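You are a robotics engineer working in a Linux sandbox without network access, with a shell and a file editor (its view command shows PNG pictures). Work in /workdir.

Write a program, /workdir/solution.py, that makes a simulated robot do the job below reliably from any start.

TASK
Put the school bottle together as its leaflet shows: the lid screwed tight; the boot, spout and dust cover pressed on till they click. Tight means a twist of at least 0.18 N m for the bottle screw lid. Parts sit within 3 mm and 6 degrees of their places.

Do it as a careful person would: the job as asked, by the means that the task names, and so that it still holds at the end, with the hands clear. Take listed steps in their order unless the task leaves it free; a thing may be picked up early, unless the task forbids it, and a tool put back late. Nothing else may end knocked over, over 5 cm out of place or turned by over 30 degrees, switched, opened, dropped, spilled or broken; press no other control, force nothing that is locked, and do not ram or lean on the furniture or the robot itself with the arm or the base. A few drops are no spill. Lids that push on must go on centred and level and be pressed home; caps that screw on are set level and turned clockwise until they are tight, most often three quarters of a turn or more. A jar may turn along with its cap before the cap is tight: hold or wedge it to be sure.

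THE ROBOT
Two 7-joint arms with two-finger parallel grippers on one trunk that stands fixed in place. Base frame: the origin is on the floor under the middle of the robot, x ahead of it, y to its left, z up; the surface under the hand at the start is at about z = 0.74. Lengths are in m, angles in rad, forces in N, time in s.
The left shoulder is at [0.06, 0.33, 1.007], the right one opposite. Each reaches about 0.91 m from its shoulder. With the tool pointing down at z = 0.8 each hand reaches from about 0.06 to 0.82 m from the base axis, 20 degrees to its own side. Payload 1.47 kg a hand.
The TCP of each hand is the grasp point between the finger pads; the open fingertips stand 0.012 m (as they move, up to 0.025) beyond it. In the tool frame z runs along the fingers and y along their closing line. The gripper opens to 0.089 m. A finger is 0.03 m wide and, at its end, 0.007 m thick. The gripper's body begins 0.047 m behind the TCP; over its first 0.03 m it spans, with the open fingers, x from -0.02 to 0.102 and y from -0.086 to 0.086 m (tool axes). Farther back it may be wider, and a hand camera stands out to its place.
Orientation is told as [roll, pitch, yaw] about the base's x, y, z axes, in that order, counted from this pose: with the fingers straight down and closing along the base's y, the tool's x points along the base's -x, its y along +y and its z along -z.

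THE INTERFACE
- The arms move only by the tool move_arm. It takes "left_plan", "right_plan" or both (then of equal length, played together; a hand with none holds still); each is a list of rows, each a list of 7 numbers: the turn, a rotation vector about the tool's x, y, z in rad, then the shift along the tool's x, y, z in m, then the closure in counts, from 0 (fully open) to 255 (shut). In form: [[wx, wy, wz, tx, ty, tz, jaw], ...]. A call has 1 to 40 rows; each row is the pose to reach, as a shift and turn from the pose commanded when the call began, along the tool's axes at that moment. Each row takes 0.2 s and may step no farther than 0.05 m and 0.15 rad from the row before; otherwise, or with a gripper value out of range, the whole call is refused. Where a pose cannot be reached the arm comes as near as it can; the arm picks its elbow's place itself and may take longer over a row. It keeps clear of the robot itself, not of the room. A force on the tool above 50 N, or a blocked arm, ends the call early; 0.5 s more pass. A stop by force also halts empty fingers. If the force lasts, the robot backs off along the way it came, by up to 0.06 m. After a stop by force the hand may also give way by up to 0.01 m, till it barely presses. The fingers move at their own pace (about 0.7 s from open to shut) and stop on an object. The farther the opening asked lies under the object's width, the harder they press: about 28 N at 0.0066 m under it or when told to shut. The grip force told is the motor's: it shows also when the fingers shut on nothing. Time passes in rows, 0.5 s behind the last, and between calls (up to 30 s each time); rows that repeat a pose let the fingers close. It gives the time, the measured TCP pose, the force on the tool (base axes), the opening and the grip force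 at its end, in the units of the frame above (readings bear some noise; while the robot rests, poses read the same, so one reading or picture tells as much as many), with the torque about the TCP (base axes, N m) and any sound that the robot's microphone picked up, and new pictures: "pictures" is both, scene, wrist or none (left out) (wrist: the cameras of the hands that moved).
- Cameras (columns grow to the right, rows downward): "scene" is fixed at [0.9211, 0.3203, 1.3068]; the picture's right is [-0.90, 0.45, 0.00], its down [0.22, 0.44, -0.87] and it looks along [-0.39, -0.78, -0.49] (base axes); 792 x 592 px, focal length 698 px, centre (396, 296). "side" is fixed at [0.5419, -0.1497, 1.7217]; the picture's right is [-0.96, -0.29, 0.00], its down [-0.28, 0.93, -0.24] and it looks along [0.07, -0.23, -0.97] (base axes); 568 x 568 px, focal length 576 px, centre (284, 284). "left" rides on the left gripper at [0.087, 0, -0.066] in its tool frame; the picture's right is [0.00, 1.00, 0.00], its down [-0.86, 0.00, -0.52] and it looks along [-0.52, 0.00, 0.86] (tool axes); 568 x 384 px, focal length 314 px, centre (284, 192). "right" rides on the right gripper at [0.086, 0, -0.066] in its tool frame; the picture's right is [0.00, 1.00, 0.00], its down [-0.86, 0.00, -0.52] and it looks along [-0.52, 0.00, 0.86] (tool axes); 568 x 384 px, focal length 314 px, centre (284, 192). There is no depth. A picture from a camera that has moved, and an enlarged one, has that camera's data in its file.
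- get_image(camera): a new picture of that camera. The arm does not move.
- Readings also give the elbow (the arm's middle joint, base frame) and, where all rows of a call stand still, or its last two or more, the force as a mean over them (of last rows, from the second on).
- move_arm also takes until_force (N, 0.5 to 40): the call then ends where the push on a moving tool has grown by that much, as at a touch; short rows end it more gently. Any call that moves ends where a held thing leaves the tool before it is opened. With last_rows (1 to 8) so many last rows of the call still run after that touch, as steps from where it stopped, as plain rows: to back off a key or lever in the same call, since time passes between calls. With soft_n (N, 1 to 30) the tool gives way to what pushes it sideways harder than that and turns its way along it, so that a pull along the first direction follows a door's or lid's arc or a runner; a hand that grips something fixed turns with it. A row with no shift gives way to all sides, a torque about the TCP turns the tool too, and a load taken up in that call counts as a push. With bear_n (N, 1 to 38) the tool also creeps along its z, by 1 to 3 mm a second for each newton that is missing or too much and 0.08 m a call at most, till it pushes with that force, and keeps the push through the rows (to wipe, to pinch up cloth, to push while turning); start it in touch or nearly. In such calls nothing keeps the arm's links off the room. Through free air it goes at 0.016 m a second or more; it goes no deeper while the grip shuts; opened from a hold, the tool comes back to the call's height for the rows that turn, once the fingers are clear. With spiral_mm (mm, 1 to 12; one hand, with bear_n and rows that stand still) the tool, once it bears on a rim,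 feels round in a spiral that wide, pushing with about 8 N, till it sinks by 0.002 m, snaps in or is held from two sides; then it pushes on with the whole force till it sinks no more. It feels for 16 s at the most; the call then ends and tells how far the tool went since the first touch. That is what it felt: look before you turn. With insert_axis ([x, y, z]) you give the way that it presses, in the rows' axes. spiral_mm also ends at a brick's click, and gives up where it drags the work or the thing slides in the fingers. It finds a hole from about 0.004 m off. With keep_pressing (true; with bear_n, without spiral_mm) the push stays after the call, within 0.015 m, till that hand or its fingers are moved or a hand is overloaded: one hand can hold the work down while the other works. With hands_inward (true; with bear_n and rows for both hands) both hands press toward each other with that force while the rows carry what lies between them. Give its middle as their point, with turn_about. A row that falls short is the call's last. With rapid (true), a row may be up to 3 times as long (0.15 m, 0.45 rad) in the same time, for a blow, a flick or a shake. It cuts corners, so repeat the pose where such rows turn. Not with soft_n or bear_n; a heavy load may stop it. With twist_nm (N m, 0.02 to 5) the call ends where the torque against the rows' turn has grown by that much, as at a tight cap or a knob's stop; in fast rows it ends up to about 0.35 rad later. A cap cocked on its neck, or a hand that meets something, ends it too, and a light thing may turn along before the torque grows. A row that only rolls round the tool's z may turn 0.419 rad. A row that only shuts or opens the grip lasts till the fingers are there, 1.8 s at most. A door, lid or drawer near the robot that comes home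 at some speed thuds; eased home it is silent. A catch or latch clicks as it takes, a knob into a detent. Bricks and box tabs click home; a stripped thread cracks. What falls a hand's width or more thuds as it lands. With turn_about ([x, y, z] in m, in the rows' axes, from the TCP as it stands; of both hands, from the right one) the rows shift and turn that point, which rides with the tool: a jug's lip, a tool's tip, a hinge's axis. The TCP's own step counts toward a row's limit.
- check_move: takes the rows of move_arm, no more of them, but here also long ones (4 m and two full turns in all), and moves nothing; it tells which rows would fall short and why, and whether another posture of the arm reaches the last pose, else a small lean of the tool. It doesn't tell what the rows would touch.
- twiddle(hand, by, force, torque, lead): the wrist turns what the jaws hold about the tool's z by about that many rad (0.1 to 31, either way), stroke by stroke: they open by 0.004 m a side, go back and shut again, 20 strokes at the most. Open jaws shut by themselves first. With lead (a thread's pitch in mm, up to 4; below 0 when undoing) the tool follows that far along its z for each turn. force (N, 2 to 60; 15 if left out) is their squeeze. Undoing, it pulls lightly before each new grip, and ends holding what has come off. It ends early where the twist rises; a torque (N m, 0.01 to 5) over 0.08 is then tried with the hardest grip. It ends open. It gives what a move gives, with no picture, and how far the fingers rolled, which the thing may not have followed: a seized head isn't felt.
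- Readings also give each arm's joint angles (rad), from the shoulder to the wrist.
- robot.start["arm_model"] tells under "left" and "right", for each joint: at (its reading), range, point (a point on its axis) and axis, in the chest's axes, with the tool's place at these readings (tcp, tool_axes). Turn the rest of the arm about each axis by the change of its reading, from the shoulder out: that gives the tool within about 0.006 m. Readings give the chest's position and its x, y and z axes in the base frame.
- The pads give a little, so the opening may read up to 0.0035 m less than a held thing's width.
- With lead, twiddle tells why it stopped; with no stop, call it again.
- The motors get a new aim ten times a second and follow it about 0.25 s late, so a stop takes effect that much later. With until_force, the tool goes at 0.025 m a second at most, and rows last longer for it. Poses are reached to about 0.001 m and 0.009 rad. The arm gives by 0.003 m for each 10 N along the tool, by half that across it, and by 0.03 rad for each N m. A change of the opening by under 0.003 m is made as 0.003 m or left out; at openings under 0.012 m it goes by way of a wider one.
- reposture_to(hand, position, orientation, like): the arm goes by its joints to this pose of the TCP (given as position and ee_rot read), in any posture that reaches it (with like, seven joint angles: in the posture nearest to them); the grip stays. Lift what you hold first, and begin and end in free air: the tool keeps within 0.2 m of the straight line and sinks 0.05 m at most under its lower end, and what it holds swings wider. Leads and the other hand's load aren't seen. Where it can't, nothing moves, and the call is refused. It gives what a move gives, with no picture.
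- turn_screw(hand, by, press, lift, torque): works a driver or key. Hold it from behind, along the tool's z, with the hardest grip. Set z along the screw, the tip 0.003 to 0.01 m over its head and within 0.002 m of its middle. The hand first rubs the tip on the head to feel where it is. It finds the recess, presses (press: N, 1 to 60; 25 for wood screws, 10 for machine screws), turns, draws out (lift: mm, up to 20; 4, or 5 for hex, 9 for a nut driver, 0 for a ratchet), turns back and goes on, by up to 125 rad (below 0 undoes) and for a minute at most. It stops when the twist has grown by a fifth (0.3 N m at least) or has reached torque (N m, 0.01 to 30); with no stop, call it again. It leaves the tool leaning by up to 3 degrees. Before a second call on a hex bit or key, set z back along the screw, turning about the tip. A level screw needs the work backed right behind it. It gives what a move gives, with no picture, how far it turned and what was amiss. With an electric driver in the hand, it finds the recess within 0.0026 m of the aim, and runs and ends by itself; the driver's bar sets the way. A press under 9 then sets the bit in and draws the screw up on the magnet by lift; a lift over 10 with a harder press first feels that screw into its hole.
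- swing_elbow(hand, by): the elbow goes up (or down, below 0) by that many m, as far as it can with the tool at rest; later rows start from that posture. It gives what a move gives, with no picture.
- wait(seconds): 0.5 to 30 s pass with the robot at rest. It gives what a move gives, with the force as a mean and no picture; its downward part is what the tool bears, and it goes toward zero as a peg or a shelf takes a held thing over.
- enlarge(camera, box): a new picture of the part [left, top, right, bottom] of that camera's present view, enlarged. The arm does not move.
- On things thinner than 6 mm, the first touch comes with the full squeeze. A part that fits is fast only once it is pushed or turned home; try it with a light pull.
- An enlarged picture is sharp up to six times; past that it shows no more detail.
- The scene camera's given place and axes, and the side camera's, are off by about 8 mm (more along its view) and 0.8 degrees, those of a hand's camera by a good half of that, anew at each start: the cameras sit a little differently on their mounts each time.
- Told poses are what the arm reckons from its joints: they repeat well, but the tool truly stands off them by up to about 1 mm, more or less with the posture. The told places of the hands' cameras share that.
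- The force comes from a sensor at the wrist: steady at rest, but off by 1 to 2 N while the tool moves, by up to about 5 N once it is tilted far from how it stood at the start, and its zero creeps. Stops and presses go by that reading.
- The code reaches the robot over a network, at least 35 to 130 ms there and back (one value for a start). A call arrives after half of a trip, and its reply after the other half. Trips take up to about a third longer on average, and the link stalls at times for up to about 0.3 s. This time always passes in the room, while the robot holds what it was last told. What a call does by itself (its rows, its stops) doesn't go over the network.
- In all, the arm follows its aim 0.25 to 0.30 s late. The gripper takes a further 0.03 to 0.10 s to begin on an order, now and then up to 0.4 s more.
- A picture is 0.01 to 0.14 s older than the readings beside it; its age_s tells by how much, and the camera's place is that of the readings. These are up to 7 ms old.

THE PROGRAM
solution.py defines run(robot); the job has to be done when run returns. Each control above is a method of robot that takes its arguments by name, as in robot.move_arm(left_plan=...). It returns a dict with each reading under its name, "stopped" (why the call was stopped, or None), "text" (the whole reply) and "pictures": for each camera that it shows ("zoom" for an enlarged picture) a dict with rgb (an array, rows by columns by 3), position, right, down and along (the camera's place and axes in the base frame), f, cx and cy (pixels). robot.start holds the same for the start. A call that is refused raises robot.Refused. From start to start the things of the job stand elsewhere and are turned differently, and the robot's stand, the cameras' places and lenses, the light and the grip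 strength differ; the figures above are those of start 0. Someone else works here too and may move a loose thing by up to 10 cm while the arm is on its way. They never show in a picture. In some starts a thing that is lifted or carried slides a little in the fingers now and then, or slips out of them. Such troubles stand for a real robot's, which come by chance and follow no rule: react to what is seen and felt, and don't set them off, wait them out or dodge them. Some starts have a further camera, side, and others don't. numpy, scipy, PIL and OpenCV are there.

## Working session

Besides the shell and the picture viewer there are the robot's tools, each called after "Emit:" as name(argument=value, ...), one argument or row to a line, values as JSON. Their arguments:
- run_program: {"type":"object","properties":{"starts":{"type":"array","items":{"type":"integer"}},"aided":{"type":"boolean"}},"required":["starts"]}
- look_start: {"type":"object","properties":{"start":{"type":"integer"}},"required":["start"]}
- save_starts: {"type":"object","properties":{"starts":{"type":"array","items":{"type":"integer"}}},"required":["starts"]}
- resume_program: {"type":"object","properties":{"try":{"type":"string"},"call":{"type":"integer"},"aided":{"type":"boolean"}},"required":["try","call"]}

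Start 0 reads:
time_s: 0.0
left_position: [0.4623, -0.0241, 1.0834]
left_ee_rot: [0.0, 0.0, 0.002]
left_wrist_force: [0.0, 0.0, 0.0]
left_moment: [0.0, 0.0, 0.0]
left_gripper_width: 0.0888
left_gripper_force: 0.1
left_joint angles: [0.515, 0.213, 0.243, 1.45, -0.051, 1.484, -2.384]
left_elbow: [0.1508, 0.2641, 1.283]
right_position: [0.3383, -0.4729, 1.0313]
right_ee_rot: [0.0, 0.0, 0.0]
right_wrist_force: [0.0, 0.0, 0.0]
right_moment: [0.0, 0.0, 0.0]
right_gripper_width: 0.0888
right_gripper_force: 0.1
right_joint angles: [-1.049, -0.646, 0.436, 2.367, 0.262, 1.379, 2.398]
right_elbow: [0.0099, -0.1989, 1.2702]
chest position: [-0.0001, -0.0001, 1.0068]
chest axes: [[1.0, 0.0004, 0.0], [-0.0004, 1.0, 0.0], [0.0, 0.0, 1.0]]
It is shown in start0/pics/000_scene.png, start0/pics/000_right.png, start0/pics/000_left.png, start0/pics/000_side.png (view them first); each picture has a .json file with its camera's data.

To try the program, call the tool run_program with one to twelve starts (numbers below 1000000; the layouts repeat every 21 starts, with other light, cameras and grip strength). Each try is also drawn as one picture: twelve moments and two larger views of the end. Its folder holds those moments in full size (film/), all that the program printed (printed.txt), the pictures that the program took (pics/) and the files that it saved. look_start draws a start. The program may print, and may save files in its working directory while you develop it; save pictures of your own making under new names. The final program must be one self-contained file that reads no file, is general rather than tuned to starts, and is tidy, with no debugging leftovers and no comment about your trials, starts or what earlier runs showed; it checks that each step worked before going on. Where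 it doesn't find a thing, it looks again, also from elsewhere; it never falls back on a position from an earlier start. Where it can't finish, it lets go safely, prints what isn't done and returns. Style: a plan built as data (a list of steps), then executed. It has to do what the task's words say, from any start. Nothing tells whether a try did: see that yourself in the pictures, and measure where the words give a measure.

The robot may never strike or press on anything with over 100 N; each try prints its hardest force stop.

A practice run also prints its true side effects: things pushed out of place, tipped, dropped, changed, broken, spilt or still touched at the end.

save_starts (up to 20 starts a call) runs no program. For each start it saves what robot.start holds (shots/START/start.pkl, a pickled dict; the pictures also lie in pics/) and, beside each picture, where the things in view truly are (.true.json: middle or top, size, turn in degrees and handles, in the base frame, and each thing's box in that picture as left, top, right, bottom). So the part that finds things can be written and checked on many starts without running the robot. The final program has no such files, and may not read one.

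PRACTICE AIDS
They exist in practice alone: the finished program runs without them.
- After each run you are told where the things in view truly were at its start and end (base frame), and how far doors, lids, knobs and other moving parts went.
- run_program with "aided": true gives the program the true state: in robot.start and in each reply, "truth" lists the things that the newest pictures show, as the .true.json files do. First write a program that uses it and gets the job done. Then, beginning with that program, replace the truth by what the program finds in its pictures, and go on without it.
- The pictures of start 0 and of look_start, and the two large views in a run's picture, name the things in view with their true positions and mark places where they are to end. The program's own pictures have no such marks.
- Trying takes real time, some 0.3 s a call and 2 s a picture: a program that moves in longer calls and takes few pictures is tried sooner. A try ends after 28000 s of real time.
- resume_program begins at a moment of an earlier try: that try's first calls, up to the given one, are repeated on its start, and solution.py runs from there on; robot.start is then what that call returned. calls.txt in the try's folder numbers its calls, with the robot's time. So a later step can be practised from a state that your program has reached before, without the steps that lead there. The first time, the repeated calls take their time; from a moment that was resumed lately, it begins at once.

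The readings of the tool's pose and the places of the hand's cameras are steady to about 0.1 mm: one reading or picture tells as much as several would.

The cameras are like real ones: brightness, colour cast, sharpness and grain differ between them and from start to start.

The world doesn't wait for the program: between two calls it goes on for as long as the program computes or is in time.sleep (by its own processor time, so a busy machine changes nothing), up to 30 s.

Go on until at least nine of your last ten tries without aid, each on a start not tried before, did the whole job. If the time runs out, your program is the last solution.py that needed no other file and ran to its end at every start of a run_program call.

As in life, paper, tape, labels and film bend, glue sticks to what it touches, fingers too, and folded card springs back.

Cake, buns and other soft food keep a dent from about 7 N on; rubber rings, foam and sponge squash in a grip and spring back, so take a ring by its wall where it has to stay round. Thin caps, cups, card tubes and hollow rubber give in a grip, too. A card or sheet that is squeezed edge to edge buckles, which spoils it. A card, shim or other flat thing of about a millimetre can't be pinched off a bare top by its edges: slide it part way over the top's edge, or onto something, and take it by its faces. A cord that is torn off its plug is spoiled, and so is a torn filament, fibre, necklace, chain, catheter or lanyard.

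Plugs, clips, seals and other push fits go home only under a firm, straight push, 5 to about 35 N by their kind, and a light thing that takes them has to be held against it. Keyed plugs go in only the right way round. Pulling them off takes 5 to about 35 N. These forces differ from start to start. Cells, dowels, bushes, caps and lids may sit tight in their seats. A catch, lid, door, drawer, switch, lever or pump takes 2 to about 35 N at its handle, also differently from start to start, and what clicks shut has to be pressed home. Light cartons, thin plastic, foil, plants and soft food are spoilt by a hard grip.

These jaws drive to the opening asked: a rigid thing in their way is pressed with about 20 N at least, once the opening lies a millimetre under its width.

```bash
cd /workdir; ls -laR . | head -60; cat start0/pics/*.json; nproc; python3 -V
```

```text
.:
total 16
drwxr-xr-x  4 agent agent 4096 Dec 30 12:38 .
drwxr-xr-x 22 root  root  4096 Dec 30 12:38 ..
drwxr-xr-x  2 agent agent 4096 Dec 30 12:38 pics
drwxr-xr-x  3 agent agent 4096 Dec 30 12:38 start0

./pics:
total 8
drwxr-xr-x 2 agent agent 4096 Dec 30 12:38 .
drwxr-xr-x 4 agent agent 4096 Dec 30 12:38 ..

./start0:
total 12
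drwxr-xr-x 3 agent agent 4096 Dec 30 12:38 .
drwxr-xr-x 4 agent agent 4096 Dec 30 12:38 ..
drwxr-xr-x 2 agent agent 4096 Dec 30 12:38 pics

./start0/pics:
total 1912
drwxr-xr-x 2 agent agent   4096 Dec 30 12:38 .
drwxr-xr-x 3 agent agent   4096 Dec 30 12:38 ..
-rw-r--r-- 1 agent agent    194 Jan  1  1970 000_left.json
-rw-r--r-- 1 agent agent 383522 Jan  1  1970 000_left.png
-rw-r--r-- 1 agent agent    195 Jan  1  1970 000_right.json
-rw-r--r-- 1 agent agent 246504 Jan  1  1970 000_right.png
-rw-r--r-- 1 agent agent    197 Jan  1  1970 000_scene.json
-rw-r--r-- 1 agent agent 750934 Jan  1  1970 000_scene.png
-rw-r--r-- 1 agent agent    199 Jan  1  1970 000_side.json
-rw-r--r-- 1 agent agent 543408 Jan  1  1970 000_side.png
{"position": [0.3755, -0.0234, 1.1486], "right": [-0.0027, 1.0, 0.0001], "down": [0.855, 0.0023, 0.5188], "along": [0.5188, 0.0016, -0.855], "f": 313.9, "cx": 284.0, "cy": 192.0, "age_s": 0.041}{"position": [0.2525, -0.473, 1.0973], "right": [-0.0017, 1.0, 0.0004], "down": [0.8547, 0.0013, 0.5191], "along": [0.5191, 0.0012, -0.8547], "f": 313.9, "cx": 284.0, "cy": 192.0, "age_s": 0.048}{"position": [0.9211, 0.3203, 1.3068], "right": [-0.8954, 0.4453, 0.0], "down": [0.2167, 0.4358, -0.8736], "along": [-0.389, -0.7822, -0.4867], "f": 697.8, "cx": 396.0, "cy": 296.0, "age_s": 0.066}{"position": [0.5419, -0.1497, 1.7217], "right": [-0.958, -0.2868, 0.0], "down": [-0.2786, 0.9305, -0.2377], "along": [0.0682, -0.2277, -0.9713], "f": 576.1, "cx": 284.0, "cy": 284.0, "age_s": 0.125}2
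Python 3.13.15
```

View /workdir/start0/pics/000_scene.png

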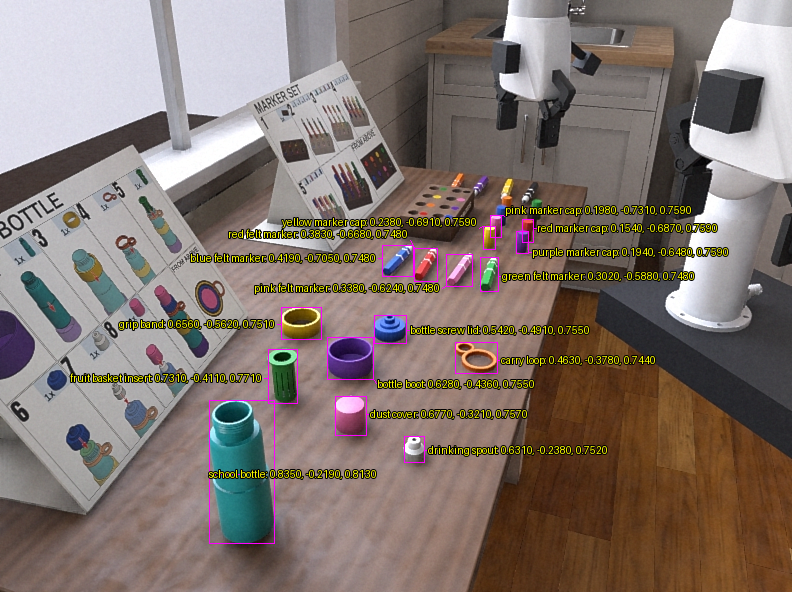

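View /workdir/start0/pics/000_right.png

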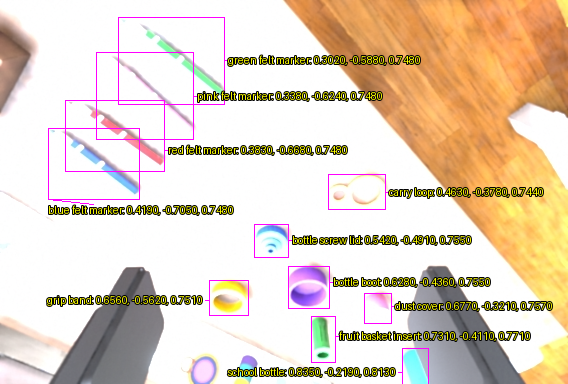

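View /workdir/start0/pics/000_left.png

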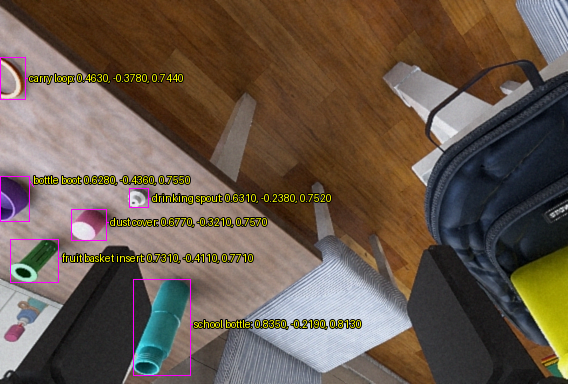

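View /workdir/start0/pics/000_side.png

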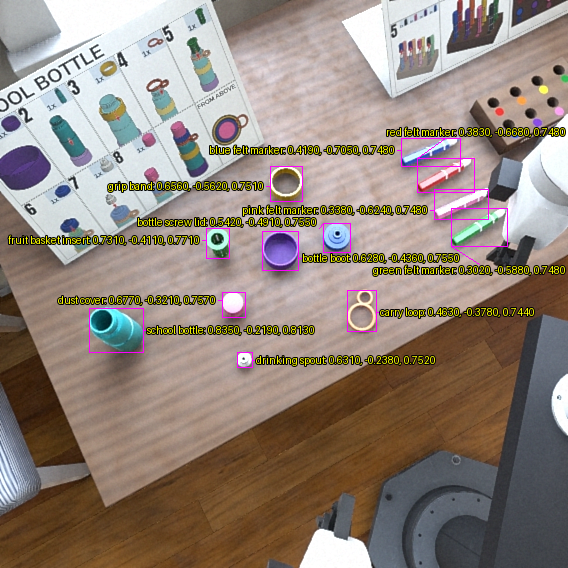

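Emit:
save_starts(
  starts=[0,1,2,3,4,5,6,7,8,9,10,11,12,13,14,15,16,17,18,19],
)

```text
shots/0: start.pkl, pics/000_scene.true.json, pics/000_right.true.json, pics/000_left.true.json, pics/000_side.true.json
shots/1: start.pkl, pics/000_scene.true.json, pics/000_right.true.json, pics/000_left.true.json, pics/000_side.true.json
shots/2: start.pkl, pics/000_scene.true.json, pics/000_right.true.json, pics/000_left.true.json, pics/000_side.true.json
shots/3: start.pkl, pics/000_scene.true.json, pics/000_right.true.json, pics/000_left.true.json, pics/000_side.true.json
shots/4: start.pkl, pics/000_scene.true.json, pics/000_right.true.json, pics/000_left.true.json, pics/000_side.true.json
shots/5: start.pkl, pics/000_scene.true.json, pics/000_right.true.json, pics/000_left.true.json, pics/000_side.true.json
shots/6: start.pkl, pics/000_scene.true.json, pics/000_right.true.json, pics/000_left.true.json, pics/000_side.true.json
shots/7: start.pkl, pics/000_scene.true.json, pics/000_right.true.json, pics/000_left.true.json, pics/000_side.true.json
shots/8: start.pkl, pics/000_scene.true.json, pics/000_right.true.json, pics/000_left.true.json, pics/000_side.true.json
shots/9: start.pkl, pics/000_scene.true.json, pics/000_right.true.json, pics/000_left.true.json, pics/000_side.true.json
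shots/10: start.pkl, pics/000_scene.true.json, pics/000_right.true.json, pics/000_left.true.json, pics/000_side.true.json
shots/11: start.pkl, pics/000_scene.true.json, pics/000_right.true.json, pics/000_left.true.json, pics/000_side.true.json
shots/12: start.pkl, pics/000_scene.true.json, pics/000_right.true.json, pics/000_left.true.json, pics/000_side.true.json
shots/13: start.pkl, pics/000_scene.true.json, pics/000_right.true.json, pics/000_left.true.json, pics/000_side.true.json
shots/14: start.pkl, pics/000_scene.true.json, pics/000_right.true.json, pics/000_left.true.json, pics/000_side.true.json
shots/15: start.pkl, pics/000_scene.true.json, pics/000_right.true.json, pics/000_left.true.json, pics/000_side.true.json
shots/16: start.pkl, pics/000_scene.true.json, pics/000_right.true.json, pics/000_left.true.json, pics/000_side.true.json
shots/17: start.pkl, pics/000_scene.true.json, pics/000_right.true.json, pics/000_left.true.json, pics/000_side.true.json
shots/18: start.pkl, pics/000_scene.true.json, pics/000_right.true.json, pics/000_left.true.json, pics/000_side.true.json
shots/19: start.pkl, pics/000_scene.true.json, pics/000_right.true.json, pics/000_left.true.json, pics/000_side.true.json
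```

```bash
cd /workdir; ls shots shots/0 shots/0/pics; cat shots/0/pics/*scene.true.json
```

```text
shots:
0
1
10
11
12
13
14
15
16
17
18
19
2
3
4
5
6
7
8
9

shots/0:
pics
start.pkl

shots/0/pics:
000_left.json
000_left.png
000_left.true.json
000_right.json
000_right.png
000_right.true.json
000_scene.json
000_scene.png
000_scene.true.json
000_side.json
000_side.png
000_side.true.json
{"time_s": 0.0, "things": [{"name": "bottle boot", "centre": [0.628, -0.436, 0.755], "size": [0.062, 0.062, 0.03], "yaw": -120.0, "tilt": 0, "foot_top_z": [0.74, 0.77], "box": [327, 337, 373, 379]}, {"name": "grip band", "centre": [0.656, -0.562, 0.751], "size": [0.059, 0.059, 0.022], "yaw": -36.0, "tilt": 0, "foot_top_z": [0.74, 0.762], "box": [281, 307, 321, 339]}, {"name": "carry loop", "centre": [0.463, -0.378, 0.744], "size": [0.073, 0.049, 0.008], "yaw": -85.0, "tilt": 0, "foot_top_z": [0.74, 0.748], "box": [455, 342, 497, 373]}, {"name": "fruit basket insert", "centre": [0.731, -0.411, 0.771], "size": [0.037, 0.037, 0.062], "yaw": -61.0, "tilt": 0, "foot_top_z": [0.74, 0.802], "box": [268, 349, 297, 403]}, {"name": "school bottle", "centre": [0.835, -0.219, 0.813], "size": [0.054, 0.054, 0.147], "yaw": -171.0, "tilt": 0, "foot_top_z": [0.74, 0.887], "box": [209, 400, 274, 543]}, {"name": "bottle screw lid", "centre": [0.542, -0.491, 0.755], "size": [0.048, 0.048, 0.03], "yaw": -123.0, "tilt": 0, "foot_top_z": [0.74, 0.769], "box": [374, 315, 406, 343]}, {"name": "drinking spout", "centre": [0.631, -0.238, 0.752], "size": [0.024, 0.024, 0.024], "yaw": -135.0, "tilt": 0, "foot_top_z": [0.74, 0.763], "box": [404, 436, 424, 462]}, {"name": "dust cover", "centre": [0.677, -0.321, 0.757], "size": [0.038, 0.037, 0.033], "yaw": -164.0, "tilt": 0, "foot_top_z": [0.74, 0.773], "box": [335,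 396, 366, 435]}, {"name": "green felt marker", "centre": [0.302, -0.588, 0.748], "size": [0.018, 0.016, 0.119], "yaw": -41.0, "tilt": 90, "foot_top_z": [0.74, 0.756], "box": [480, 257, 498, 291]}, {"name": "pink felt marker", "centre": [0.338, -0.624, 0.748], "size": [0.018, 0.016, 0.119], "yaw": -48.0, "tilt": 90, "foot_top_z": [0.74, 0.756], "box": [446, 254, 472, 286]}, {"name": "red felt marker", "centre": [0.383, -0.668, 0.748], "size": [0.018, 0.016, 0.119], "yaw": -43.0, "tilt": 90, "foot_top_z": [0.74, 0.756], "box": [414, 248, 437, 281]}, {"name": "purple marker cap", "centre": [0.194, -0.648, 0.759], "size": [0.021, 0.02, 0.038], "yaw": -45.0, "tilt": 0, "foot_top_z": [0.74, 0.778], "box": [516, 231, 528, 253]}, {"name": "yellow marker cap", "centre": [0.238, -0.691, 0.759], "size": [0.021, 0.02, 0.038], "yaw": -45.0, "tilt": 0, "foot_top_z": [0.74, 0.778], "box": [483, 226, 495, 249]}, {"name": "blue felt marker", "centre": [0.419, -0.705, 0.748], "size": [0.018, 0.016, 0.119], "yaw": -49.0, "tilt": 90, "foot_top_z": [0.74, 0.756], "box": [382, 245, 413, 276]}, {"name": "red marker cap", "centre": [0.154, -0.687, 0.759], "size": [0.021, 0.02, 0.038], "yaw": -45.0, "tilt": 0, "foot_top_z": [0.74, 0.778], "box": [522, 219, 533, 242]}, {"name": "pink marker cap", "centre": [0.198, -0.731, 0.759], "size": [0.021, 0.02, 0.038], "yaw": -45.0, "tilt": 0, "foot_top_z": [0.74, 0.778], "box": [490, 215, 501, 237]}]}
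```

```bash
cd /workdir; mkdir -p dev; cat > dev/sum.py <<'E'
import json,glob,pickle,numpy as np
from PIL import Image
N=["school bottle","bottle boot","grip band","carry loop","fruit basket insert","bottle screw lid","drinking spout","dust cover"]
for s in range(20):
    th={}
    vis={}
    for f in glob.glob(f'shots/{s}/pics/*.true.json'):
        cam=f.split('_')[1].split('.')[0]
        for t in json.load(open(f))['things']:
            th[t['name']]=t; vis.setdefault(t['name'],[]).append(cam[:2])
    st=pickle.load(open(f'shots/{s}/start.pkl','rb'))
    print('start',s,'L',st['left_position'],'R',st['right_position'],list(st['pictures']), 'scene',np.round(st['pictures']['scene']['position'],2))
    for n in N:
        if n in th:
            t=th[n];print('   ',n.ljust(20),t['centre'],t['size'],t['yaw'],t['tilt'],t['foot_top_z'],vis[n])
        else: print('   ',n,'MISSING')
    print('    others:',[n for n in th if n not in N])
E
python3 dev/sum.py
```

```text
start 0 L [0.4623, -0.0241, 1.0834] R [0.3383, -0.4729, 1.0313] ['scene', 'right', 'left', 'side'] scene [0.92 0.32 1.31]
    school bottle        [0.835, -0.219, 0.813] [0.054, 0.054, 0.147] -171.0 0 [0.74, 0.887] ['si', 'sc', 'ri', 'le']
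    bottle boot          [0.628, -0.436, 0.755] [0.062, 0.062, 0.03] -120.0 0 [0.74, 0.77] ['si', 'sc', 'ri', 'le']
    grip band            [0.656, -0.562, 0.751] [0.059, 0.059, 0.022] -36.0 0 [0.74, 0.762] ['si', 'sc', 'ri', 'le']
    carry loop           [0.463, -0.378, 0.744] [0.073, 0.049, 0.008] -85.0 0 [0.74, 0.748] ['si', 'sc', 'ri', 'le']
    fruit basket insert  [0.731, -0.411, 0.771] [0.037, 0.037, 0.062] -61.0 0 [0.74, 0.802] ['si', 'sc', 'ri', 'le']
    bottle screw lid     [0.542, -0.491, 0.755] [0.048, 0.048, 0.03] -123.0 0 [0.74, 0.769] ['si', 'sc', 'ri', 'le']
    drinking spout       [0.631, -0.238, 0.752] [0.024, 0.024, 0.024] -135.0 0 [0.74, 0.763] ['si', 'sc', 'ri', 'le']
    dust cover           [0.677, -0.321, 0.757] [0.038, 0.037, 0.033] -164.0 0 [0.74, 0.773] ['si', 'sc', 'ri', 'le']
    others: ['green felt marker', 'pink felt marker', 'red felt marker', 'purple marker cap', 'yellow marker cap', 'blue felt marker', 'red marker cap', 'pink marker cap']
start 1 L [0.4995, -0.0218, 1.0057] R [0.4438, -0.4747, 1.0911] ['scene', 'right', 'left', 'side'] scene [ 0.01 -0.69  1.42]
    school bottle        [0.755, -0.161, 0.813] [0.054, 0.054, 0.147] -118.0 0 [0.74, 0.887] ['si', 'sc', 'ri', 'le']
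    bottle boot          [0.612, -0.397, 0.755] [0.062, 0.062, 0.03] -155.0 0 [0.74, 0.77] ['si', 'sc', 'ri', 'le']
    grip band            [0.633, -0.585, 0.751] [0.059, 0.059, 0.022] -23.0 0 [0.74, 0.762] ['si', 'sc', 'ri', 'le']
    carry loop           [0.499, -0.345, 0.744] [0.073, 0.049, 0.008] -120.0 0 [0.74, 0.748] ['si', 'sc', 'ri', 'le']
    fruit basket insert  [0.724, -0.258, 0.771] [0.037, 0.037, 0.062] -24.0 0 [0.74, 0.802] ['si', 'sc', 'ri', 'le']
    bottle screw lid     [0.501, -0.486, 0.755] [0.048, 0.048, 0.03] -133.0 0 [0.74, 0.769] ['si', 'sc', 'ri', 'le']
    drinking spout       [0.556, -0.273, 0.752] [0.024, 0.024, 0.024] -118.0 0 [0.74, 0.763] ['si', 'sc', 'ri', 'le']
    dust cover           [0.684, -0.346, 0.757] [0.038, 0.037, 0.033] -113.0 0 [0.74, 0.773] ['si', 'sc', 'ri', 'le']
    others: ['green felt marker', 'pink felt marker', 'red felt marker', 'blue felt marker', 'marker box', 'yellow marker cap', 'purple marker cap']
start 2 L [0.3895, -0.0379, 1.0688] R [0.3232, -0.4977, 1.0328] ['scene', 'right', 'left', 'side'] scene [0.9  0.55 1.68]
    school bottle        [0.694, -0.155, 0.813] [0.054, 0.054, 0.147] -113.0 0 [0.74, 0.887] ['si', 'sc', 'ri', 'le']
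    bottle boot          [0.612, -0.411, 0.755] [0.062, 0.062, 0.03] -118.0 0 [0.74, 0.77] ['si', 'sc', 'ri', 'le']
    grip band            [0.542, -0.486, 0.751] [0.059, 0.059, 0.022] -13.0 0 [0.74, 0.762] ['si', 'sc', 'ri', 'le']
    carry loop           [0.429, -0.412, 0.744] [0.073, 0.049, 0.008] -95.0 0 [0.74, 0.748] ['si', 'sc', 'ri', 'le']
    fruit basket insert  [0.734, -0.311, 0.771] [0.037, 0.037, 0.062] -58.0 0 [0.74, 0.802] ['si', 'sc', 'ri', 'le']
    bottle screw lid     [0.672, -0.487, 0.755] [0.048, 0.048, 0.03] -119.0 0 [0.74, 0.769] ['si', 'sc', 'ri', 'le']
    drinking spout       [0.652, -0.296, 0.752] [0.024, 0.024, 0.024] -119.0 0 [0.74, 0.763] ['si', 'sc', 'ri', 'le']
    dust cover           [0.558, -0.291, 0.757] [0.038, 0.037, 0.033] -133.0 0 [0.74, 0.773] ['si', 'sc', 'ri', 'le']
    others: ['green felt marker', 'pink felt marker', 'red felt marker', 'purple marker cap', 'yellow marker cap', 'blue felt marker', 'red marker cap', 'pink marker cap']
start 3 L [0.3908, -0.0269, 1.0905] R [0.3984, -0.5019, 1.0596] ['scene', 'right', 'left', 'side'] scene [0.92 0.69 1.51]
    school bottle        [0.864, -0.217, 0.813] [0.054, 0.054, 0.147] -163.0 0 [0.74, 0.887] ['si', 'sc', 'ri', 'le']
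    bottle boot          [0.701, -0.393, 0.755] [0.062, 0.062, 0.03] -102.0 0 [0.74, 0.77] ['si', 'sc', 'ri', 'le']
    grip band            [0.569, -0.544, 0.751] [0.059, 0.059, 0.022] -15.0 0 [0.74, 0.762] ['si', 'sc', 'ri', 'le']
    carry loop           [0.463, -0.422, 0.744] [0.073, 0.049, 0.008] -127.0 0 [0.74, 0.748] ['si', 'sc', 'ri', 'le']
    fruit basket insert  [0.773, -0.277, 0.771] [0.037, 0.037, 0.062] -55.0 0 [0.74, 0.802] ['si', 'sc', 'ri', 'le']
    bottle screw lid     [0.613, -0.429, 0.755] [0.048, 0.048, 0.03] -139.0 0 [0.74, 0.769] ['si', 'sc', 'ri', 'le']
    drinking spout       [0.697, -0.247, 0.752] [0.024, 0.024, 0.024] -122.0 0 [0.74, 0.763] ['si', 'sc', 'ri', 'le']
    dust cover           [0.508, -0.314, 0.757] [0.038, 0.037, 0.033] -152.0 0 [0.74, 0.773] ['si', 'sc', 'ri', 'le']
    others: ['green felt marker', 'pink felt marker', 'red felt marker', 'blue felt marker', 'yellow marker cap', 'purple marker cap', 'pink marker cap', 'red marker cap']
start 4 L [0.3892, -0.0436, 1.0653] R [0.3702, -0.5319, 1.0089] ['scene', 'right', 'left', 'side'] scene [0.59 0.33 1.51]
    school bottle        [0.747, -0.152, 0.813] [0.054, 0.054, 0.147] -116.0 0 [0.74, 0.887] ['si', 'sc', 'ri', 'le']
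    bottle boot          [0.638, -0.386, 0.755] [0.062, 0.062, 0.03] -122.0 0 [0.74, 0.77] ['si', 'sc', 'ri', 'le']
    grip band            [0.558, -0.552, 0.751] [0.059, 0.059, 0.022] -66.0 0 [0.74, 0.762] ['si', 'sc', 'ri', 'le']
    carry loop           [0.452, -0.471, 0.744] [0.073, 0.049, 0.008] -145.0 0 [0.74, 0.748] ['si', 'sc', 'ri', 'le']
    fruit basket insert  [0.698, -0.271, 0.771] [0.037, 0.037, 0.062] -61.0 0 [0.74, 0.802] ['si', 'sc', 'ri', 'le']
    bottle screw lid     [0.552, -0.434, 0.755] [0.048, 0.048, 0.03] -120.0 0 [0.74, 0.769] ['si', 'sc', 'ri', 'le']
    drinking spout       [0.514, -0.258, 0.752] [0.024, 0.024, 0.024] -111.0 0 [0.74, 0.763] ['si', 'sc', 'ri', 'le']
    dust cover           [0.583, -0.27, 0.757] [0.038, 0.037, 0.033] -129.0 0 [0.74, 0.773] ['si', 'sc', 'ri', 'le']
    others: ['green felt marker', 'pink felt marker', 'red felt marker', 'blue felt marker', 'yellow marker cap', 'purple marker cap', 'pink marker cap', 'red marker cap']
start 5 L [0.4627, 0.0028, 1.06] R [0.4406, -0.465, 1.0506] ['scene', 'right', 'left', 'side'] scene [0.66 0.56 1.72]
    school bottle        [0.696, -0.173, 0.813] [0.054, 0.054, 0.147] -152.0 0 [0.74, 0.887] ['si', 'sc', 'ri', 'le']
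    bottle boot          [0.619, -0.41, 0.755] [0.062, 0.062, 0.03] -120.0 0 [0.74, 0.77] ['si', 'sc', 'ri', 'le']
    grip band            [0.687, -0.478, 0.751] [0.059, 0.059, 0.022] -34.0 0 [0.74, 0.762] ['si', 'sc', 'ri', 'le']
    carry loop           [0.441, -0.411, 0.744] [0.073, 0.049, 0.008] -95.0 0 [0.74, 0.748] ['si', 'sc', 'ri', 'le']
    fruit basket insert  [0.711, -0.332, 0.771] [0.037, 0.037, 0.062] -63.0 0 [0.74, 0.802] ['si', 'sc', 'ri', 'le']
    bottle screw lid     [0.515, -0.493, 0.755] [0.048, 0.048, 0.03] -108.0 0 [0.74, 0.769] ['si', 'sc', 'ri', 'le']
    drinking spout       [0.791, -0.259, 0.752] [0.024, 0.024, 0.024] -121.0 0 [0.74, 0.763] ['si', 'sc', 'ri', 'le']
    dust cover           [0.538, -0.3, 0.757] [0.038, 0.037, 0.033] -123.0 0 [0.74, 0.773] ['si', 'sc', 'ri', 'le']
    others: ['green felt marker', 'pink felt marker', 'red felt marker', 'blue felt marker', 'school bottle leaflet', 'purple marker cap']
start 6 L [0.4628, -0.0011, 1.0266] R [0.4803, -0.4558, 1.0597] ['scene', 'right', 'left', 'side'] scene [0.66 0.24 1.52]
    school bottle        [0.725, -0.18, 0.813] [0.054, 0.054, 0.147] -165.0 0 [0.74, 0.887] ['si', 'sc', 'ri', 'le']
    bottle boot          [0.667, -0.358, 0.755] [0.062, 0.062, 0.03] -107.0 0 [0.74, 0.77] ['si', 'sc', 'ri', 'le']
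    grip band            [0.63, -0.483, 0.751] [0.059, 0.059, 0.022] -71.0 0 [0.74, 0.762] ['si', 'sc', 'ri', 'le']
    carry loop           [0.492, -0.337, 0.744] [0.073, 0.049, 0.008] -100.0 0 [0.74, 0.748] ['si', 'sc', 'ri', 'le']
    fruit basket insert  [0.769, -0.287, 0.771] [0.037, 0.037, 0.062] -43.0 0 [0.74, 0.802] ['si', 'sc', 'ri', 'le']
    bottle screw lid     [0.543, -0.447, 0.755] [0.048, 0.048, 0.03] -127.0 0 [0.74, 0.769] ['si', 'sc', 'ri', 'le']
    drinking spout       [0.567, -0.256, 0.752] [0.024, 0.024, 0.024] -126.0 0 [0.74, 0.763] ['si', 'sc', 'ri', 'le']
    dust cover           [0.604, -0.309, 0.757] [0.038, 0.037, 0.033] -136.0 0 [0.74, 0.773] ['si', 'sc', 'ri', 'le']
    others: ['pink felt marker', 'green felt marker', 'red felt marker', 'blue felt marker']
start 7 L [0.4581, -0.0654, 1.0067] R [0.3954, -0.5099, 1.0906] ['scene', 'right', 'left', 'side'] scene [0.83 0.23 1.48]
    school bottle        [0.841, -0.266, 0.813] [0.054, 0.054, 0.147] -165.0 0 [0.74, 0.887] ['si', 'sc', 'ri', 'le']
    bottle boot          [0.665, -0.422, 0.755] [0.062, 0.062, 0.03] -137.0 0 [0.74, 0.77] ['si', 'sc', 'ri', 'le']
    grip band            [0.683, -0.56, 0.751] [0.059, 0.059, 0.022] -8.0 0 [0.74, 0.762] ['si', 'sc', 'ri', 'le']
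    carry loop           [0.461, -0.488, 0.744] [0.073, 0.049, 0.008] -95.0 0 [0.74, 0.748] ['si', 'sc', 'ri', 'le']
    fruit basket insert  [0.74, -0.461, 0.771] [0.037, 0.037, 0.062] -46.0 0 [0.74, 0.802] ['si', 'sc', 'ri', 'le']
    bottle screw lid     [0.563, -0.435, 0.755] [0.048, 0.048, 0.03] -148.0 0 [0.74, 0.769] ['si', 'sc', 'ri', 'le']
    drinking spout       [0.548, -0.264, 0.752] [0.024, 0.024, 0.024] -99.0 0 [0.74, 0.763] ['si', 'sc', 'ri', 'le']
    dust cover           [0.61, -0.3, 0.757] [0.038, 0.037, 0.033] -116.0 0 [0.74, 0.773] ['si', 'sc', 'ri', 'le']
    others: ['green felt marker', 'pink felt marker', 'red felt marker', 'blue felt marker', 'yellow marker cap', 'purple marker cap', 'pink marker cap', 'red marker cap']
start 8 L [0.4626, -0.0146, 1.0598] R [0.455, -0.4439, 1.0599] ['scene', 'right', 'left', 'side'] scene [0.53 0.17 1.6 ]
    school bottle        [0.764, -0.208, 0.813] [0.054, 0.054, 0.147] -154.0 0 [0.74, 0.887] ['si', 'sc', 'ri', 'le']
    bottle boot          [0.626, -0.382, 0.755] [0.062, 0.062, 0.03] -126.0 0 [0.74, 0.77] ['si', 'sc', 'ri', 'le']
    grip band            [0.625, -0.564, 0.751] [0.059, 0.059, 0.022] -64.0 0 [0.74, 0.762] ['si', 'sc', 'ri', 'le']
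    carry loop           [0.43, -0.38, 0.744] [0.073, 0.049, 0.008] -137.0 0 [0.74, 0.748] ['si', 'sc', 'ri', 'le']
    fruit basket insert  [0.777, -0.405, 0.771] [0.037, 0.037, 0.062] -72.0 0 [0.74, 0.802] ['si', 'sc', 'ri', 'le']
    bottle screw lid     [0.667, -0.461, 0.755] [0.048, 0.048, 0.03] -125.0 0 [0.74, 0.769] ['si', 'sc', 'ri', 'le']
    drinking spout       [0.781, -0.289, 0.752] [0.024, 0.024, 0.024] -113.0 0 [0.74, 0.763] ['si', 'sc', 'ri', 'le']
    dust cover           [0.71, -0.325, 0.757] [0.038, 0.037, 0.033] -122.0 0 [0.74, 0.773] ['si', 'sc', 'ri', 'le']
    others: ['green felt marker', 'pink felt marker', 'red felt marker', 'blue felt marker', 'yellow marker cap', 'purple marker cap']
start 9 L [0.4627, -0.0163, 1.0684] R [0.2971, -0.4158, 1.0391] ['scene', 'right', 'left', 'side'] scene [0.72 0.32 1.37]
    school bottle        [0.81, -0.205, 0.813] [0.054, 0.054, 0.147] -152.0 0 [0.74, 0.887] ['si', 'sc', 'ri', 'le']
    bottle boot          [0.662, -0.44, 0.755] [0.062, 0.062, 0.03] -125.0 0 [0.74, 0.77] ['si', 'sc', 'ri', 'le']
    grip band            [0.606, -0.56, 0.751] [0.059, 0.059, 0.022] -53.0 0 [0.74, 0.762] ['si', 'sc', 'ri', 'le']
    carry loop           [0.541, -0.381, 0.744] [0.073, 0.049, 0.008] -136.0 0 [0.74, 0.748] ['si', 'sc', 'ri', 'le']
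    fruit basket insert  [0.778, -0.398, 0.771] [0.037, 0.037, 0.062] -71.0 0 [0.74, 0.802] ['si', 'sc', 'ri', 'le']
    bottle screw lid     [0.513, -0.481, 0.755] [0.048, 0.048, 0.03] -125.0 0 [0.74, 0.769] ['si', 'sc', 'ri', 'le']
    drinking spout       [0.59, -0.258, 0.752] [0.024, 0.024, 0.024] -106.0 0 [0.74, 0.763] ['si', 'sc', 'ri', 'le']
    dust cover           [0.631, -0.303, 0.757] [0.038, 0.037, 0.033] -148.0 0 [0.74, 0.773] ['si', 'sc', 'ri', 'le']
    others: ['green felt marker', 'pink felt marker', 'purple marker cap', 'red felt marker', 'yellow marker cap', 'red marker cap', 'blue felt marker', 'pink marker cap']
start 10 L [0.4621, 0.0174, 1.0539] R [0.4295, -0.4756, 1.0803] ['scene', 'right', 'left', 'side'] scene [0.74 0.38 1.32]
    school bottle        [0.68, -0.173, 0.813] [0.054, 0.054, 0.147] -109.0 0 [0.74, 0.887] ['si', 'sc', 'ri', 'le']
    bottle boot          [0.662, -0.361, 0.755] [0.062, 0.062, 0.03] -124.0 0 [0.74, 0.77] ['si', 'sc', 'ri', 'le']
    grip band            [0.633, -0.599, 0.751] [0.059, 0.059, 0.022] -69.0 0 [0.74, 0.762] ['si', 'sc', 'ri', 'le']
    carry loop           [0.515, -0.474, 0.744] [0.073, 0.049, 0.008] -111.0 0 [0.74, 0.748] ['si', 'sc', 'ri', 'le']
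    fruit basket insert  [0.803, -0.316, 0.771] [0.037, 0.037, 0.062] -30.0 0 [0.74, 0.802] ['si', 'sc', 'ri', 'le']
    bottle screw lid     [0.582, -0.405, 0.755] [0.048, 0.048, 0.03] -150.0 0 [0.74, 0.769] ['si', 'sc', 'ri', 'le']
    drinking spout       [0.748, -0.245, 0.752] [0.024, 0.024, 0.024] -132.0 0 [0.74, 0.763] ['si', 'sc', 'ri', 'le']
    dust cover           [0.545, -0.309, 0.757] [0.038, 0.037, 0.033] -98.0 0 [0.74, 0.773] ['si', 'sc', 'ri', 'le']
    others: ['green felt marker', 'pink felt marker', 'red felt marker', 'blue felt marker', 'yellow marker cap', 'purple marker cap']
start 11 L [0.39, -0.0308, 1.0905] R [0.4377, -0.4685, 1.0255] ['scene', 'right', 'left', 'side'] scene [0.89 0.65 1.51]
    school bottle        [0.687, -0.183, 0.813] [0.054, 0.054, 0.147] -118.0 0 [0.74, 0.887] ['si', 'sc', 'ri', 'le']
    bottle boot          [0.616, -0.389, 0.755] [0.062, 0.062, 0.03] -147.0 0 [0.74, 0.77] ['si', 'sc', 'ri', 'le']
    grip band            [0.565, -0.577, 0.751] [0.059, 0.059, 0.022] -17.0 0 [0.74, 0.762] ['si', 'sc', 'ri', 'le']
    carry loop           [0.497, -0.418, 0.744] [0.073, 0.049, 0.008] -86.0 0 [0.74, 0.748] ['si', 'sc', 'ri', 'le']
    fruit basket insert  [0.766, -0.275, 0.771] [0.037, 0.037, 0.062] -32.0 0 [0.74, 0.802] ['si', 'sc', 'ri', 'le']
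    bottle screw lid     [0.715, -0.471, 0.755] [0.048, 0.048, 0.03] -134.0 0 [0.74, 0.769] ['si', 'sc', 'ri', 'le']
    drinking spout       [0.631, -0.301, 0.752] [0.024, 0.024, 0.024] -162.0 0 [0.74, 0.763] ['si', 'sc', 'ri', 'le']
    dust cover           [0.704, -0.298, 0.757] [0.038, 0.037, 0.033] -127.0 0 [0.74, 0.773] ['si', 'sc', 'ri', 'le']
    others: ['green felt marker', 'pink felt marker', 'red felt marker', 'blue felt marker', 'yellow marker cap', 'purple marker cap', 'pink marker cap', 'red marker cap']
start 12 L [0.5359, 0.006, 0.9981] R [0.3949, -0.5046, 1.0888] ['scene', 'right', 'left', 'side'] scene [0.92 0.27 1.42]
    school bottle        [0.818, -0.223, 0.813] [0.054, 0.054, 0.147] -110.0 0 [0.74, 0.887] ['si', 'sc', 'ri', 'le']
    bottle boot          [0.679, -0.376, 0.755] [0.062, 0.062, 0.03] -123.0 0 [0.74, 0.77] ['si', 'sc', 'ri', 'le']
    grip band            [0.538, -0.553, 0.751] [0.059, 0.059, 0.022] -37.0 0 [0.74, 0.762] ['si', 'sc', 'ri', 'le']
    carry loop           [0.457, -0.41, 0.744] [0.073, 0.049, 0.008] -130.0 0 [0.74, 0.748] ['si', 'sc', 'ri', 'le']
    fruit basket insert  [0.773, -0.446, 0.771] [0.037, 0.037, 0.062] -54.0 0 [0.74, 0.802] ['si', 'sc', 'ri', 'le']
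    bottle screw lid     [0.642, -0.464, 0.755] [0.048, 0.048, 0.03] -153.0 0 [0.74, 0.769] ['si', 'sc', 'ri', 'le']
    drinking spout       [0.557, -0.22, 0.752] [0.024, 0.024, 0.024] -148.0 0 [0.74, 0.763] ['si', 'sc', 'ri', 'le']
    dust cover           [0.507, -0.347, 0.757] [0.038, 0.037, 0.033] -163.0 0 [0.74, 0.773] ['si', 'sc', 'ri', 'le']
    others: ['green felt marker', 'pink felt marker', 'red felt marker', 'blue felt marker', 'yellow marker cap', 'purple marker cap', 'pink marker cap', 'red marker cap']
start 13 L [0.459, -0.0621, 0.9878] R [0.362, -0.4782, 1.0906] ['scene', 'right', 'left', 'side'] scene [0.66 0.27 1.49]
    school bottle        [0.817, -0.241, 0.813] [0.054, 0.054, 0.147] -101.0 0 [0.74, 0.887] ['si', 'sc', 'ri', 'le']
    bottle boot          [0.627, -0.39, 0.755] [0.062, 0.062, 0.03] -149.0 0 [0.74, 0.77] ['si', 'sc', 'ri', 'le']
    grip band            [0.525, -0.532, 0.751] [0.059, 0.059, 0.022] -40.0 0 [0.74, 0.762] ['si', 'sc', 'ri', 'le']
    carry loop           [0.496, -0.372, 0.744] [0.073, 0.049, 0.008] -129.0 0 [0.74, 0.748] ['si', 'sc', 'ri', 'le']
    fruit basket insert  [0.679, -0.339, 0.771] [0.037, 0.037, 0.062] -39.0 0 [0.74, 0.802] ['si', 'sc', 'ri', 'le']
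    bottle screw lid     [0.56, -0.444, 0.755] [0.048, 0.048, 0.03] -155.0 0 [0.74, 0.769] ['si', 'sc', 'ri', 'le']
    drinking spout       [0.741, -0.313, 0.752] [0.024, 0.024, 0.024] -139.0 0 [0.74, 0.763] ['si', 'sc', 'ri', 'le']
    dust cover           [0.589, -0.252, 0.757] [0.038, 0.037, 0.033] -148.0 0 [0.74, 0.773] ['si', 'sc', 'ri', 'le']
    others: ['green felt marker', 'pink felt marker', 'red felt marker', 'yellow marker cap', 'blue felt marker', 'pink marker cap']
start 14 L [0.3899, -0.0344, 1.0738] R [0.3696, -0.4203, 1.0816] ['scene', 'right', 'left', 'side'] scene [0.85 0.29 1.42]
    school bottle        [0.754, -0.197, 0.813] [0.054, 0.054, 0.147] -143.0 0 [0.74, 0.887] ['si', 'sc', 'ri', 'le']
    bottle boot          [0.677, -0.373, 0.755] [0.062, 0.062, 0.03] -162.0 0 [0.74, 0.77] ['si', 'sc', 'ri', 'le']
    grip band            [0.555, -0.524, 0.751] [0.059, 0.059, 0.022] -65.0 0 [0.74, 0.762] ['si', 'sc', 'ri', 'le']
    carry loop           [0.442, -0.43, 0.744] [0.073, 0.049, 0.008] -93.0 0 [0.74, 0.748] ['si', 'sc', 'ri', 'le']
    fruit basket insert  [0.807, -0.309, 0.771] [0.037, 0.037, 0.062] -69.0 0 [0.74, 0.802] ['si', 'sc', 'ri', 'le']
    bottle screw lid     [0.579, -0.435, 0.755] [0.048, 0.048, 0.03] -140.0 0 [0.74, 0.769] ['si', 'sc', 'ri', 'le']
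    drinking spout       [0.616, -0.311, 0.752] [0.024, 0.024, 0.024] -128.0 0 [0.74, 0.763] ['si', 'sc', 'ri', 'le']
    dust cover           [0.523, -0.309, 0.757] [0.038, 0.037, 0.033] -155.0 0 [0.74, 0.773] ['si', 'sc', 'ri', 'le']
    others: ['green felt marker', 'pink felt marker', 'red felt marker', 'purple marker cap', 'blue felt marker', 'yellow marker cap']
start 15 L [0.3878, -0.0557, 1.085] R [0.4216, -0.4824, 1.0451] ['scene', 'right', 'left', 'side'] scene [1.04 1.03 1.66]
    school bottle        [0.889, -0.255, 0.813] [0.054, 0.054, 0.147] -131.0 0 [0.74, 0.887] ['si', 'sc', 'ri', 'le']
    bottle boot          [0.666, -0.389, 0.755] [0.062, 0.062, 0.03] -139.0 0 [0.74, 0.77] ['si', 'sc', 'ri', 'le']
    grip band            [0.663, -0.521, 0.751] [0.059, 0.059, 0.022] -57.0 0 [0.74, 0.762] ['si', 'sc', 'ri', 'le']
    carry loop           [0.437, -0.446, 0.744] [0.073, 0.049, 0.008] -137.0 0 [0.74, 0.748] ['si', 'sc', 'ri', 'le']
    fruit basket insert  [0.779, -0.366, 0.771] [0.037, 0.037, 0.062] -6.0 0 [0.74, 0.802] ['si', 'sc', 'ri', 'le']
    bottle screw lid     [0.557, -0.488, 0.755] [0.048, 0.048, 0.03] -127.0 0 [0.74, 0.769] ['si', 'sc', 'ri', 'le']
    drinking spout       [0.542, -0.272, 0.752] [0.024, 0.024, 0.024] -168.0 0 [0.74, 0.763] ['si', 'sc', 'ri', 'le']
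    dust cover           [0.686, -0.285, 0.757] [0.038, 0.037, 0.033] -115.0 0 [0.74, 0.773] ['si', 'sc', 'ri', 'le']
    others: ['green felt marker', 'pink felt marker', 'red felt marker', 'blue felt marker', 'yellow marker cap', 'purple marker cap', 'pink marker cap', 'red marker cap']
start 16 L [0.462, -0.0203, 1.0714] R [0.4112, -0.4784, 0.9889] ['scene', 'right', 'left', 'side'] scene [0.75 0.3  1.51]
    school bottle        [0.866, -0.23, 0.813] [0.054, 0.054, 0.147] -135.0 0 [0.74, 0.887] ['si', 'sc', 'ri', 'le']
    bottle boot          [0.672, -0.385, 0.755] [0.062, 0.062, 0.03] -124.0 0 [0.74, 0.77] ['si', 'sc', 'ri', 'le']
    grip band            [0.612, -0.476, 0.751] [0.059, 0.059, 0.022] -52.0 0 [0.74, 0.762] ['si', 'sc', 'ri', 'le']
    carry loop           [0.491, -0.362, 0.744] [0.073, 0.049, 0.008] -139.0 0 [0.74, 0.748] ['si', 'sc', 'ri', 'le']
    fruit basket insert  [0.698, -0.291, 0.771] [0.037, 0.037, 0.062] -82.0 0 [0.74, 0.802] ['si', 'sc', 'ri', 'le']
    bottle screw lid     [0.503, -0.496, 0.755] [0.048, 0.048, 0.03] -139.0 0 [0.74, 0.769] ['si', 'sc', 'ri', 'le']
    drinking spout       [0.612, -0.224, 0.752] [0.024, 0.024, 0.024] -127.0 0 [0.74, 0.763] ['si', 'sc', 'ri', 'le']
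    dust cover           [0.585, -0.325, 0.757] [0.038, 0.037, 0.033] -164.0 0 [0.74, 0.773] ['si', 'sc', 'ri', 'le']
    others: ['green felt marker', 'pink felt marker', 'red felt marker', 'blue felt marker', 'yellow marker cap', 'purple marker cap', 'pink marker cap', 'red marker cap']
start 17 L [0.3878, -0.0551, 1.0907] R [0.4368, -0.4367, 1.0155] ['scene', 'right', 'left', 'side'] scene [0.77 0.43 1.32]
    school bottle        [0.749, -0.154, 0.813] [0.054, 0.054, 0.147] -124.0 0 [0.74, 0.887] ['si', 'sc', 'ri', 'le']
    bottle boot          [0.698, -0.412, 0.755] [0.062, 0.062, 0.03] -135.0 0 [0.74, 0.77] ['si', 'sc', 'ri', 'le']
    grip band            [0.583, -0.552, 0.751] [0.059, 0.059, 0.022] -54.0 0 [0.74, 0.762] ['si', 'sc', 'ri', 'le']
    carry loop           [0.475, -0.366, 0.744] [0.073, 0.049, 0.008] -89.0 0 [0.74, 0.748] ['si', 'sc', 'ri', 'le']
    fruit basket insert  [0.798, -0.33, 0.771] [0.037, 0.037, 0.062] -29.0 0 [0.74, 0.802] ['si', 'sc', 'ri', 'le']
    bottle screw lid     [0.551, -0.466, 0.755] [0.048, 0.048, 0.03] -171.0 0 [0.74, 0.769] ['si', 'sc', 'ri', 'le']
    drinking spout       [0.595, -0.234, 0.752] [0.024, 0.024, 0.024] -104.0 0 [0.74, 0.763] ['si', 'sc', 'ri', 'le']
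    dust cover           [0.678, -0.314, 0.757] [0.038, 0.037, 0.033] -122.0 0 [0.74, 0.773] ['si', 'sc', 'ri', 'le']
    others: ['green felt marker', 'pink felt marker', 'red felt marker', 'blue felt marker', 'purple marker cap', 'yellow marker cap']
start 18 L [0.3878, -0.0559, 1.0828] R [0.2698, -0.4099, 1.068] ['scene', 'right', 'left', 'side'] scene [0.61 0.42 1.34]
    school bottle        [0.776, -0.164, 0.813] [0.054, 0.054, 0.147] -157.0 0 [0.74, 0.887] ['si', 'sc', 'ri', 'le']
    bottle boot          [0.633, -0.437, 0.755] [0.062, 0.062, 0.03] -145.0 0 [0.74, 0.77] ['si', 'sc', 'ri', 'le']
    grip band            [0.609, -0.542, 0.751] [0.059, 0.059, 0.022] -58.0 0 [0.74, 0.762] ['si', 'sc', 'ri', 'le']
    carry loop           [0.52, -0.362, 0.744] [0.073, 0.049, 0.008] -128.0 0 [0.74, 0.748] ['si', 'sc', 'ri', 'le']
    fruit basket insert  [0.772, -0.411, 0.771] [0.037, 0.037, 0.062] -12.0 0 [0.74, 0.802] ['si', 'sc', 'ri', 'le']
    bottle screw lid     [0.532, -0.459, 0.755] [0.048, 0.048, 0.03] -171.0 0 [0.74, 0.769] ['si', 'sc', 'ri', 'le']
    drinking spout       [0.58, -0.287, 0.752] [0.024, 0.024, 0.024] -161.0 0 [0.74, 0.763] ['si', 'sc', 'ri', 'le']
    dust cover           [0.683, -0.295, 0.757] [0.038, 0.037, 0.033] -148.0 0 [0.74, 0.773] ['si', 'sc', 'ri', 'le']
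    others: ['green felt marker', 'pink felt marker', 'purple marker cap', 'yellow marker cap', 'red felt marker', 'red marker cap', 'pink marker cap']
start 19 L [0.4625, -0.019, 1.0728] R [0.3865, -0.5264, 1.0905] ['scene', 'right', 'left', 'side'] scene [0.76 0.25 1.44]
    school bottle        [0.801, -0.331, 0.813] [0.054, 0.054, 0.147] -113.0 0 [0.74, 0.887] ['si', 'sc', 'ri', 'le']
    bottle boot          [0.655, -0.43, 0.755] [0.062, 0.062, 0.03] -163.0 0 [0.74, 0.77] ['si', 'sc', 'ri', 'le']
    grip band            [0.579, -0.575, 0.751] [0.059, 0.059, 0.022] -56.0 0 [0.74, 0.762] ['si', 'sc', 'ri', 'le']
    carry loop           [0.439, -0.394, 0.744] [0.073, 0.049, 0.008] -119.0 0 [0.74, 0.748] ['si', 'sc', 'ri', 'le']
    fruit basket insert  [0.694, -0.32, 0.771] [0.037, 0.037, 0.062] -39.0 0 [0.74, 0.802] ['si', 'sc', 'ri', 'le']
    bottle screw lid     [0.563, -0.462, 0.755] [0.048, 0.048, 0.03] -146.0 0 [0.74, 0.769] ['si', 'sc', 'ri', 'le']
    drinking spout       [0.627, -0.216, 0.752] [0.024, 0.024, 0.024] -132.0 0 [0.74, 0.763] ['si', 'sc', 'ri', 'le']
    dust cover           [0.508, -0.321, 0.757] [0.038, 0.037, 0.033] -131.0 0 [0.74, 0.773] ['si', 'sc', 'ri', 'le']
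    others: ['green felt marker', 'pink felt marker', 'red felt marker', 'blue felt marker', 'yellow marker cap', 'purple marker cap', 'pink marker cap', 'red marker cap']
```

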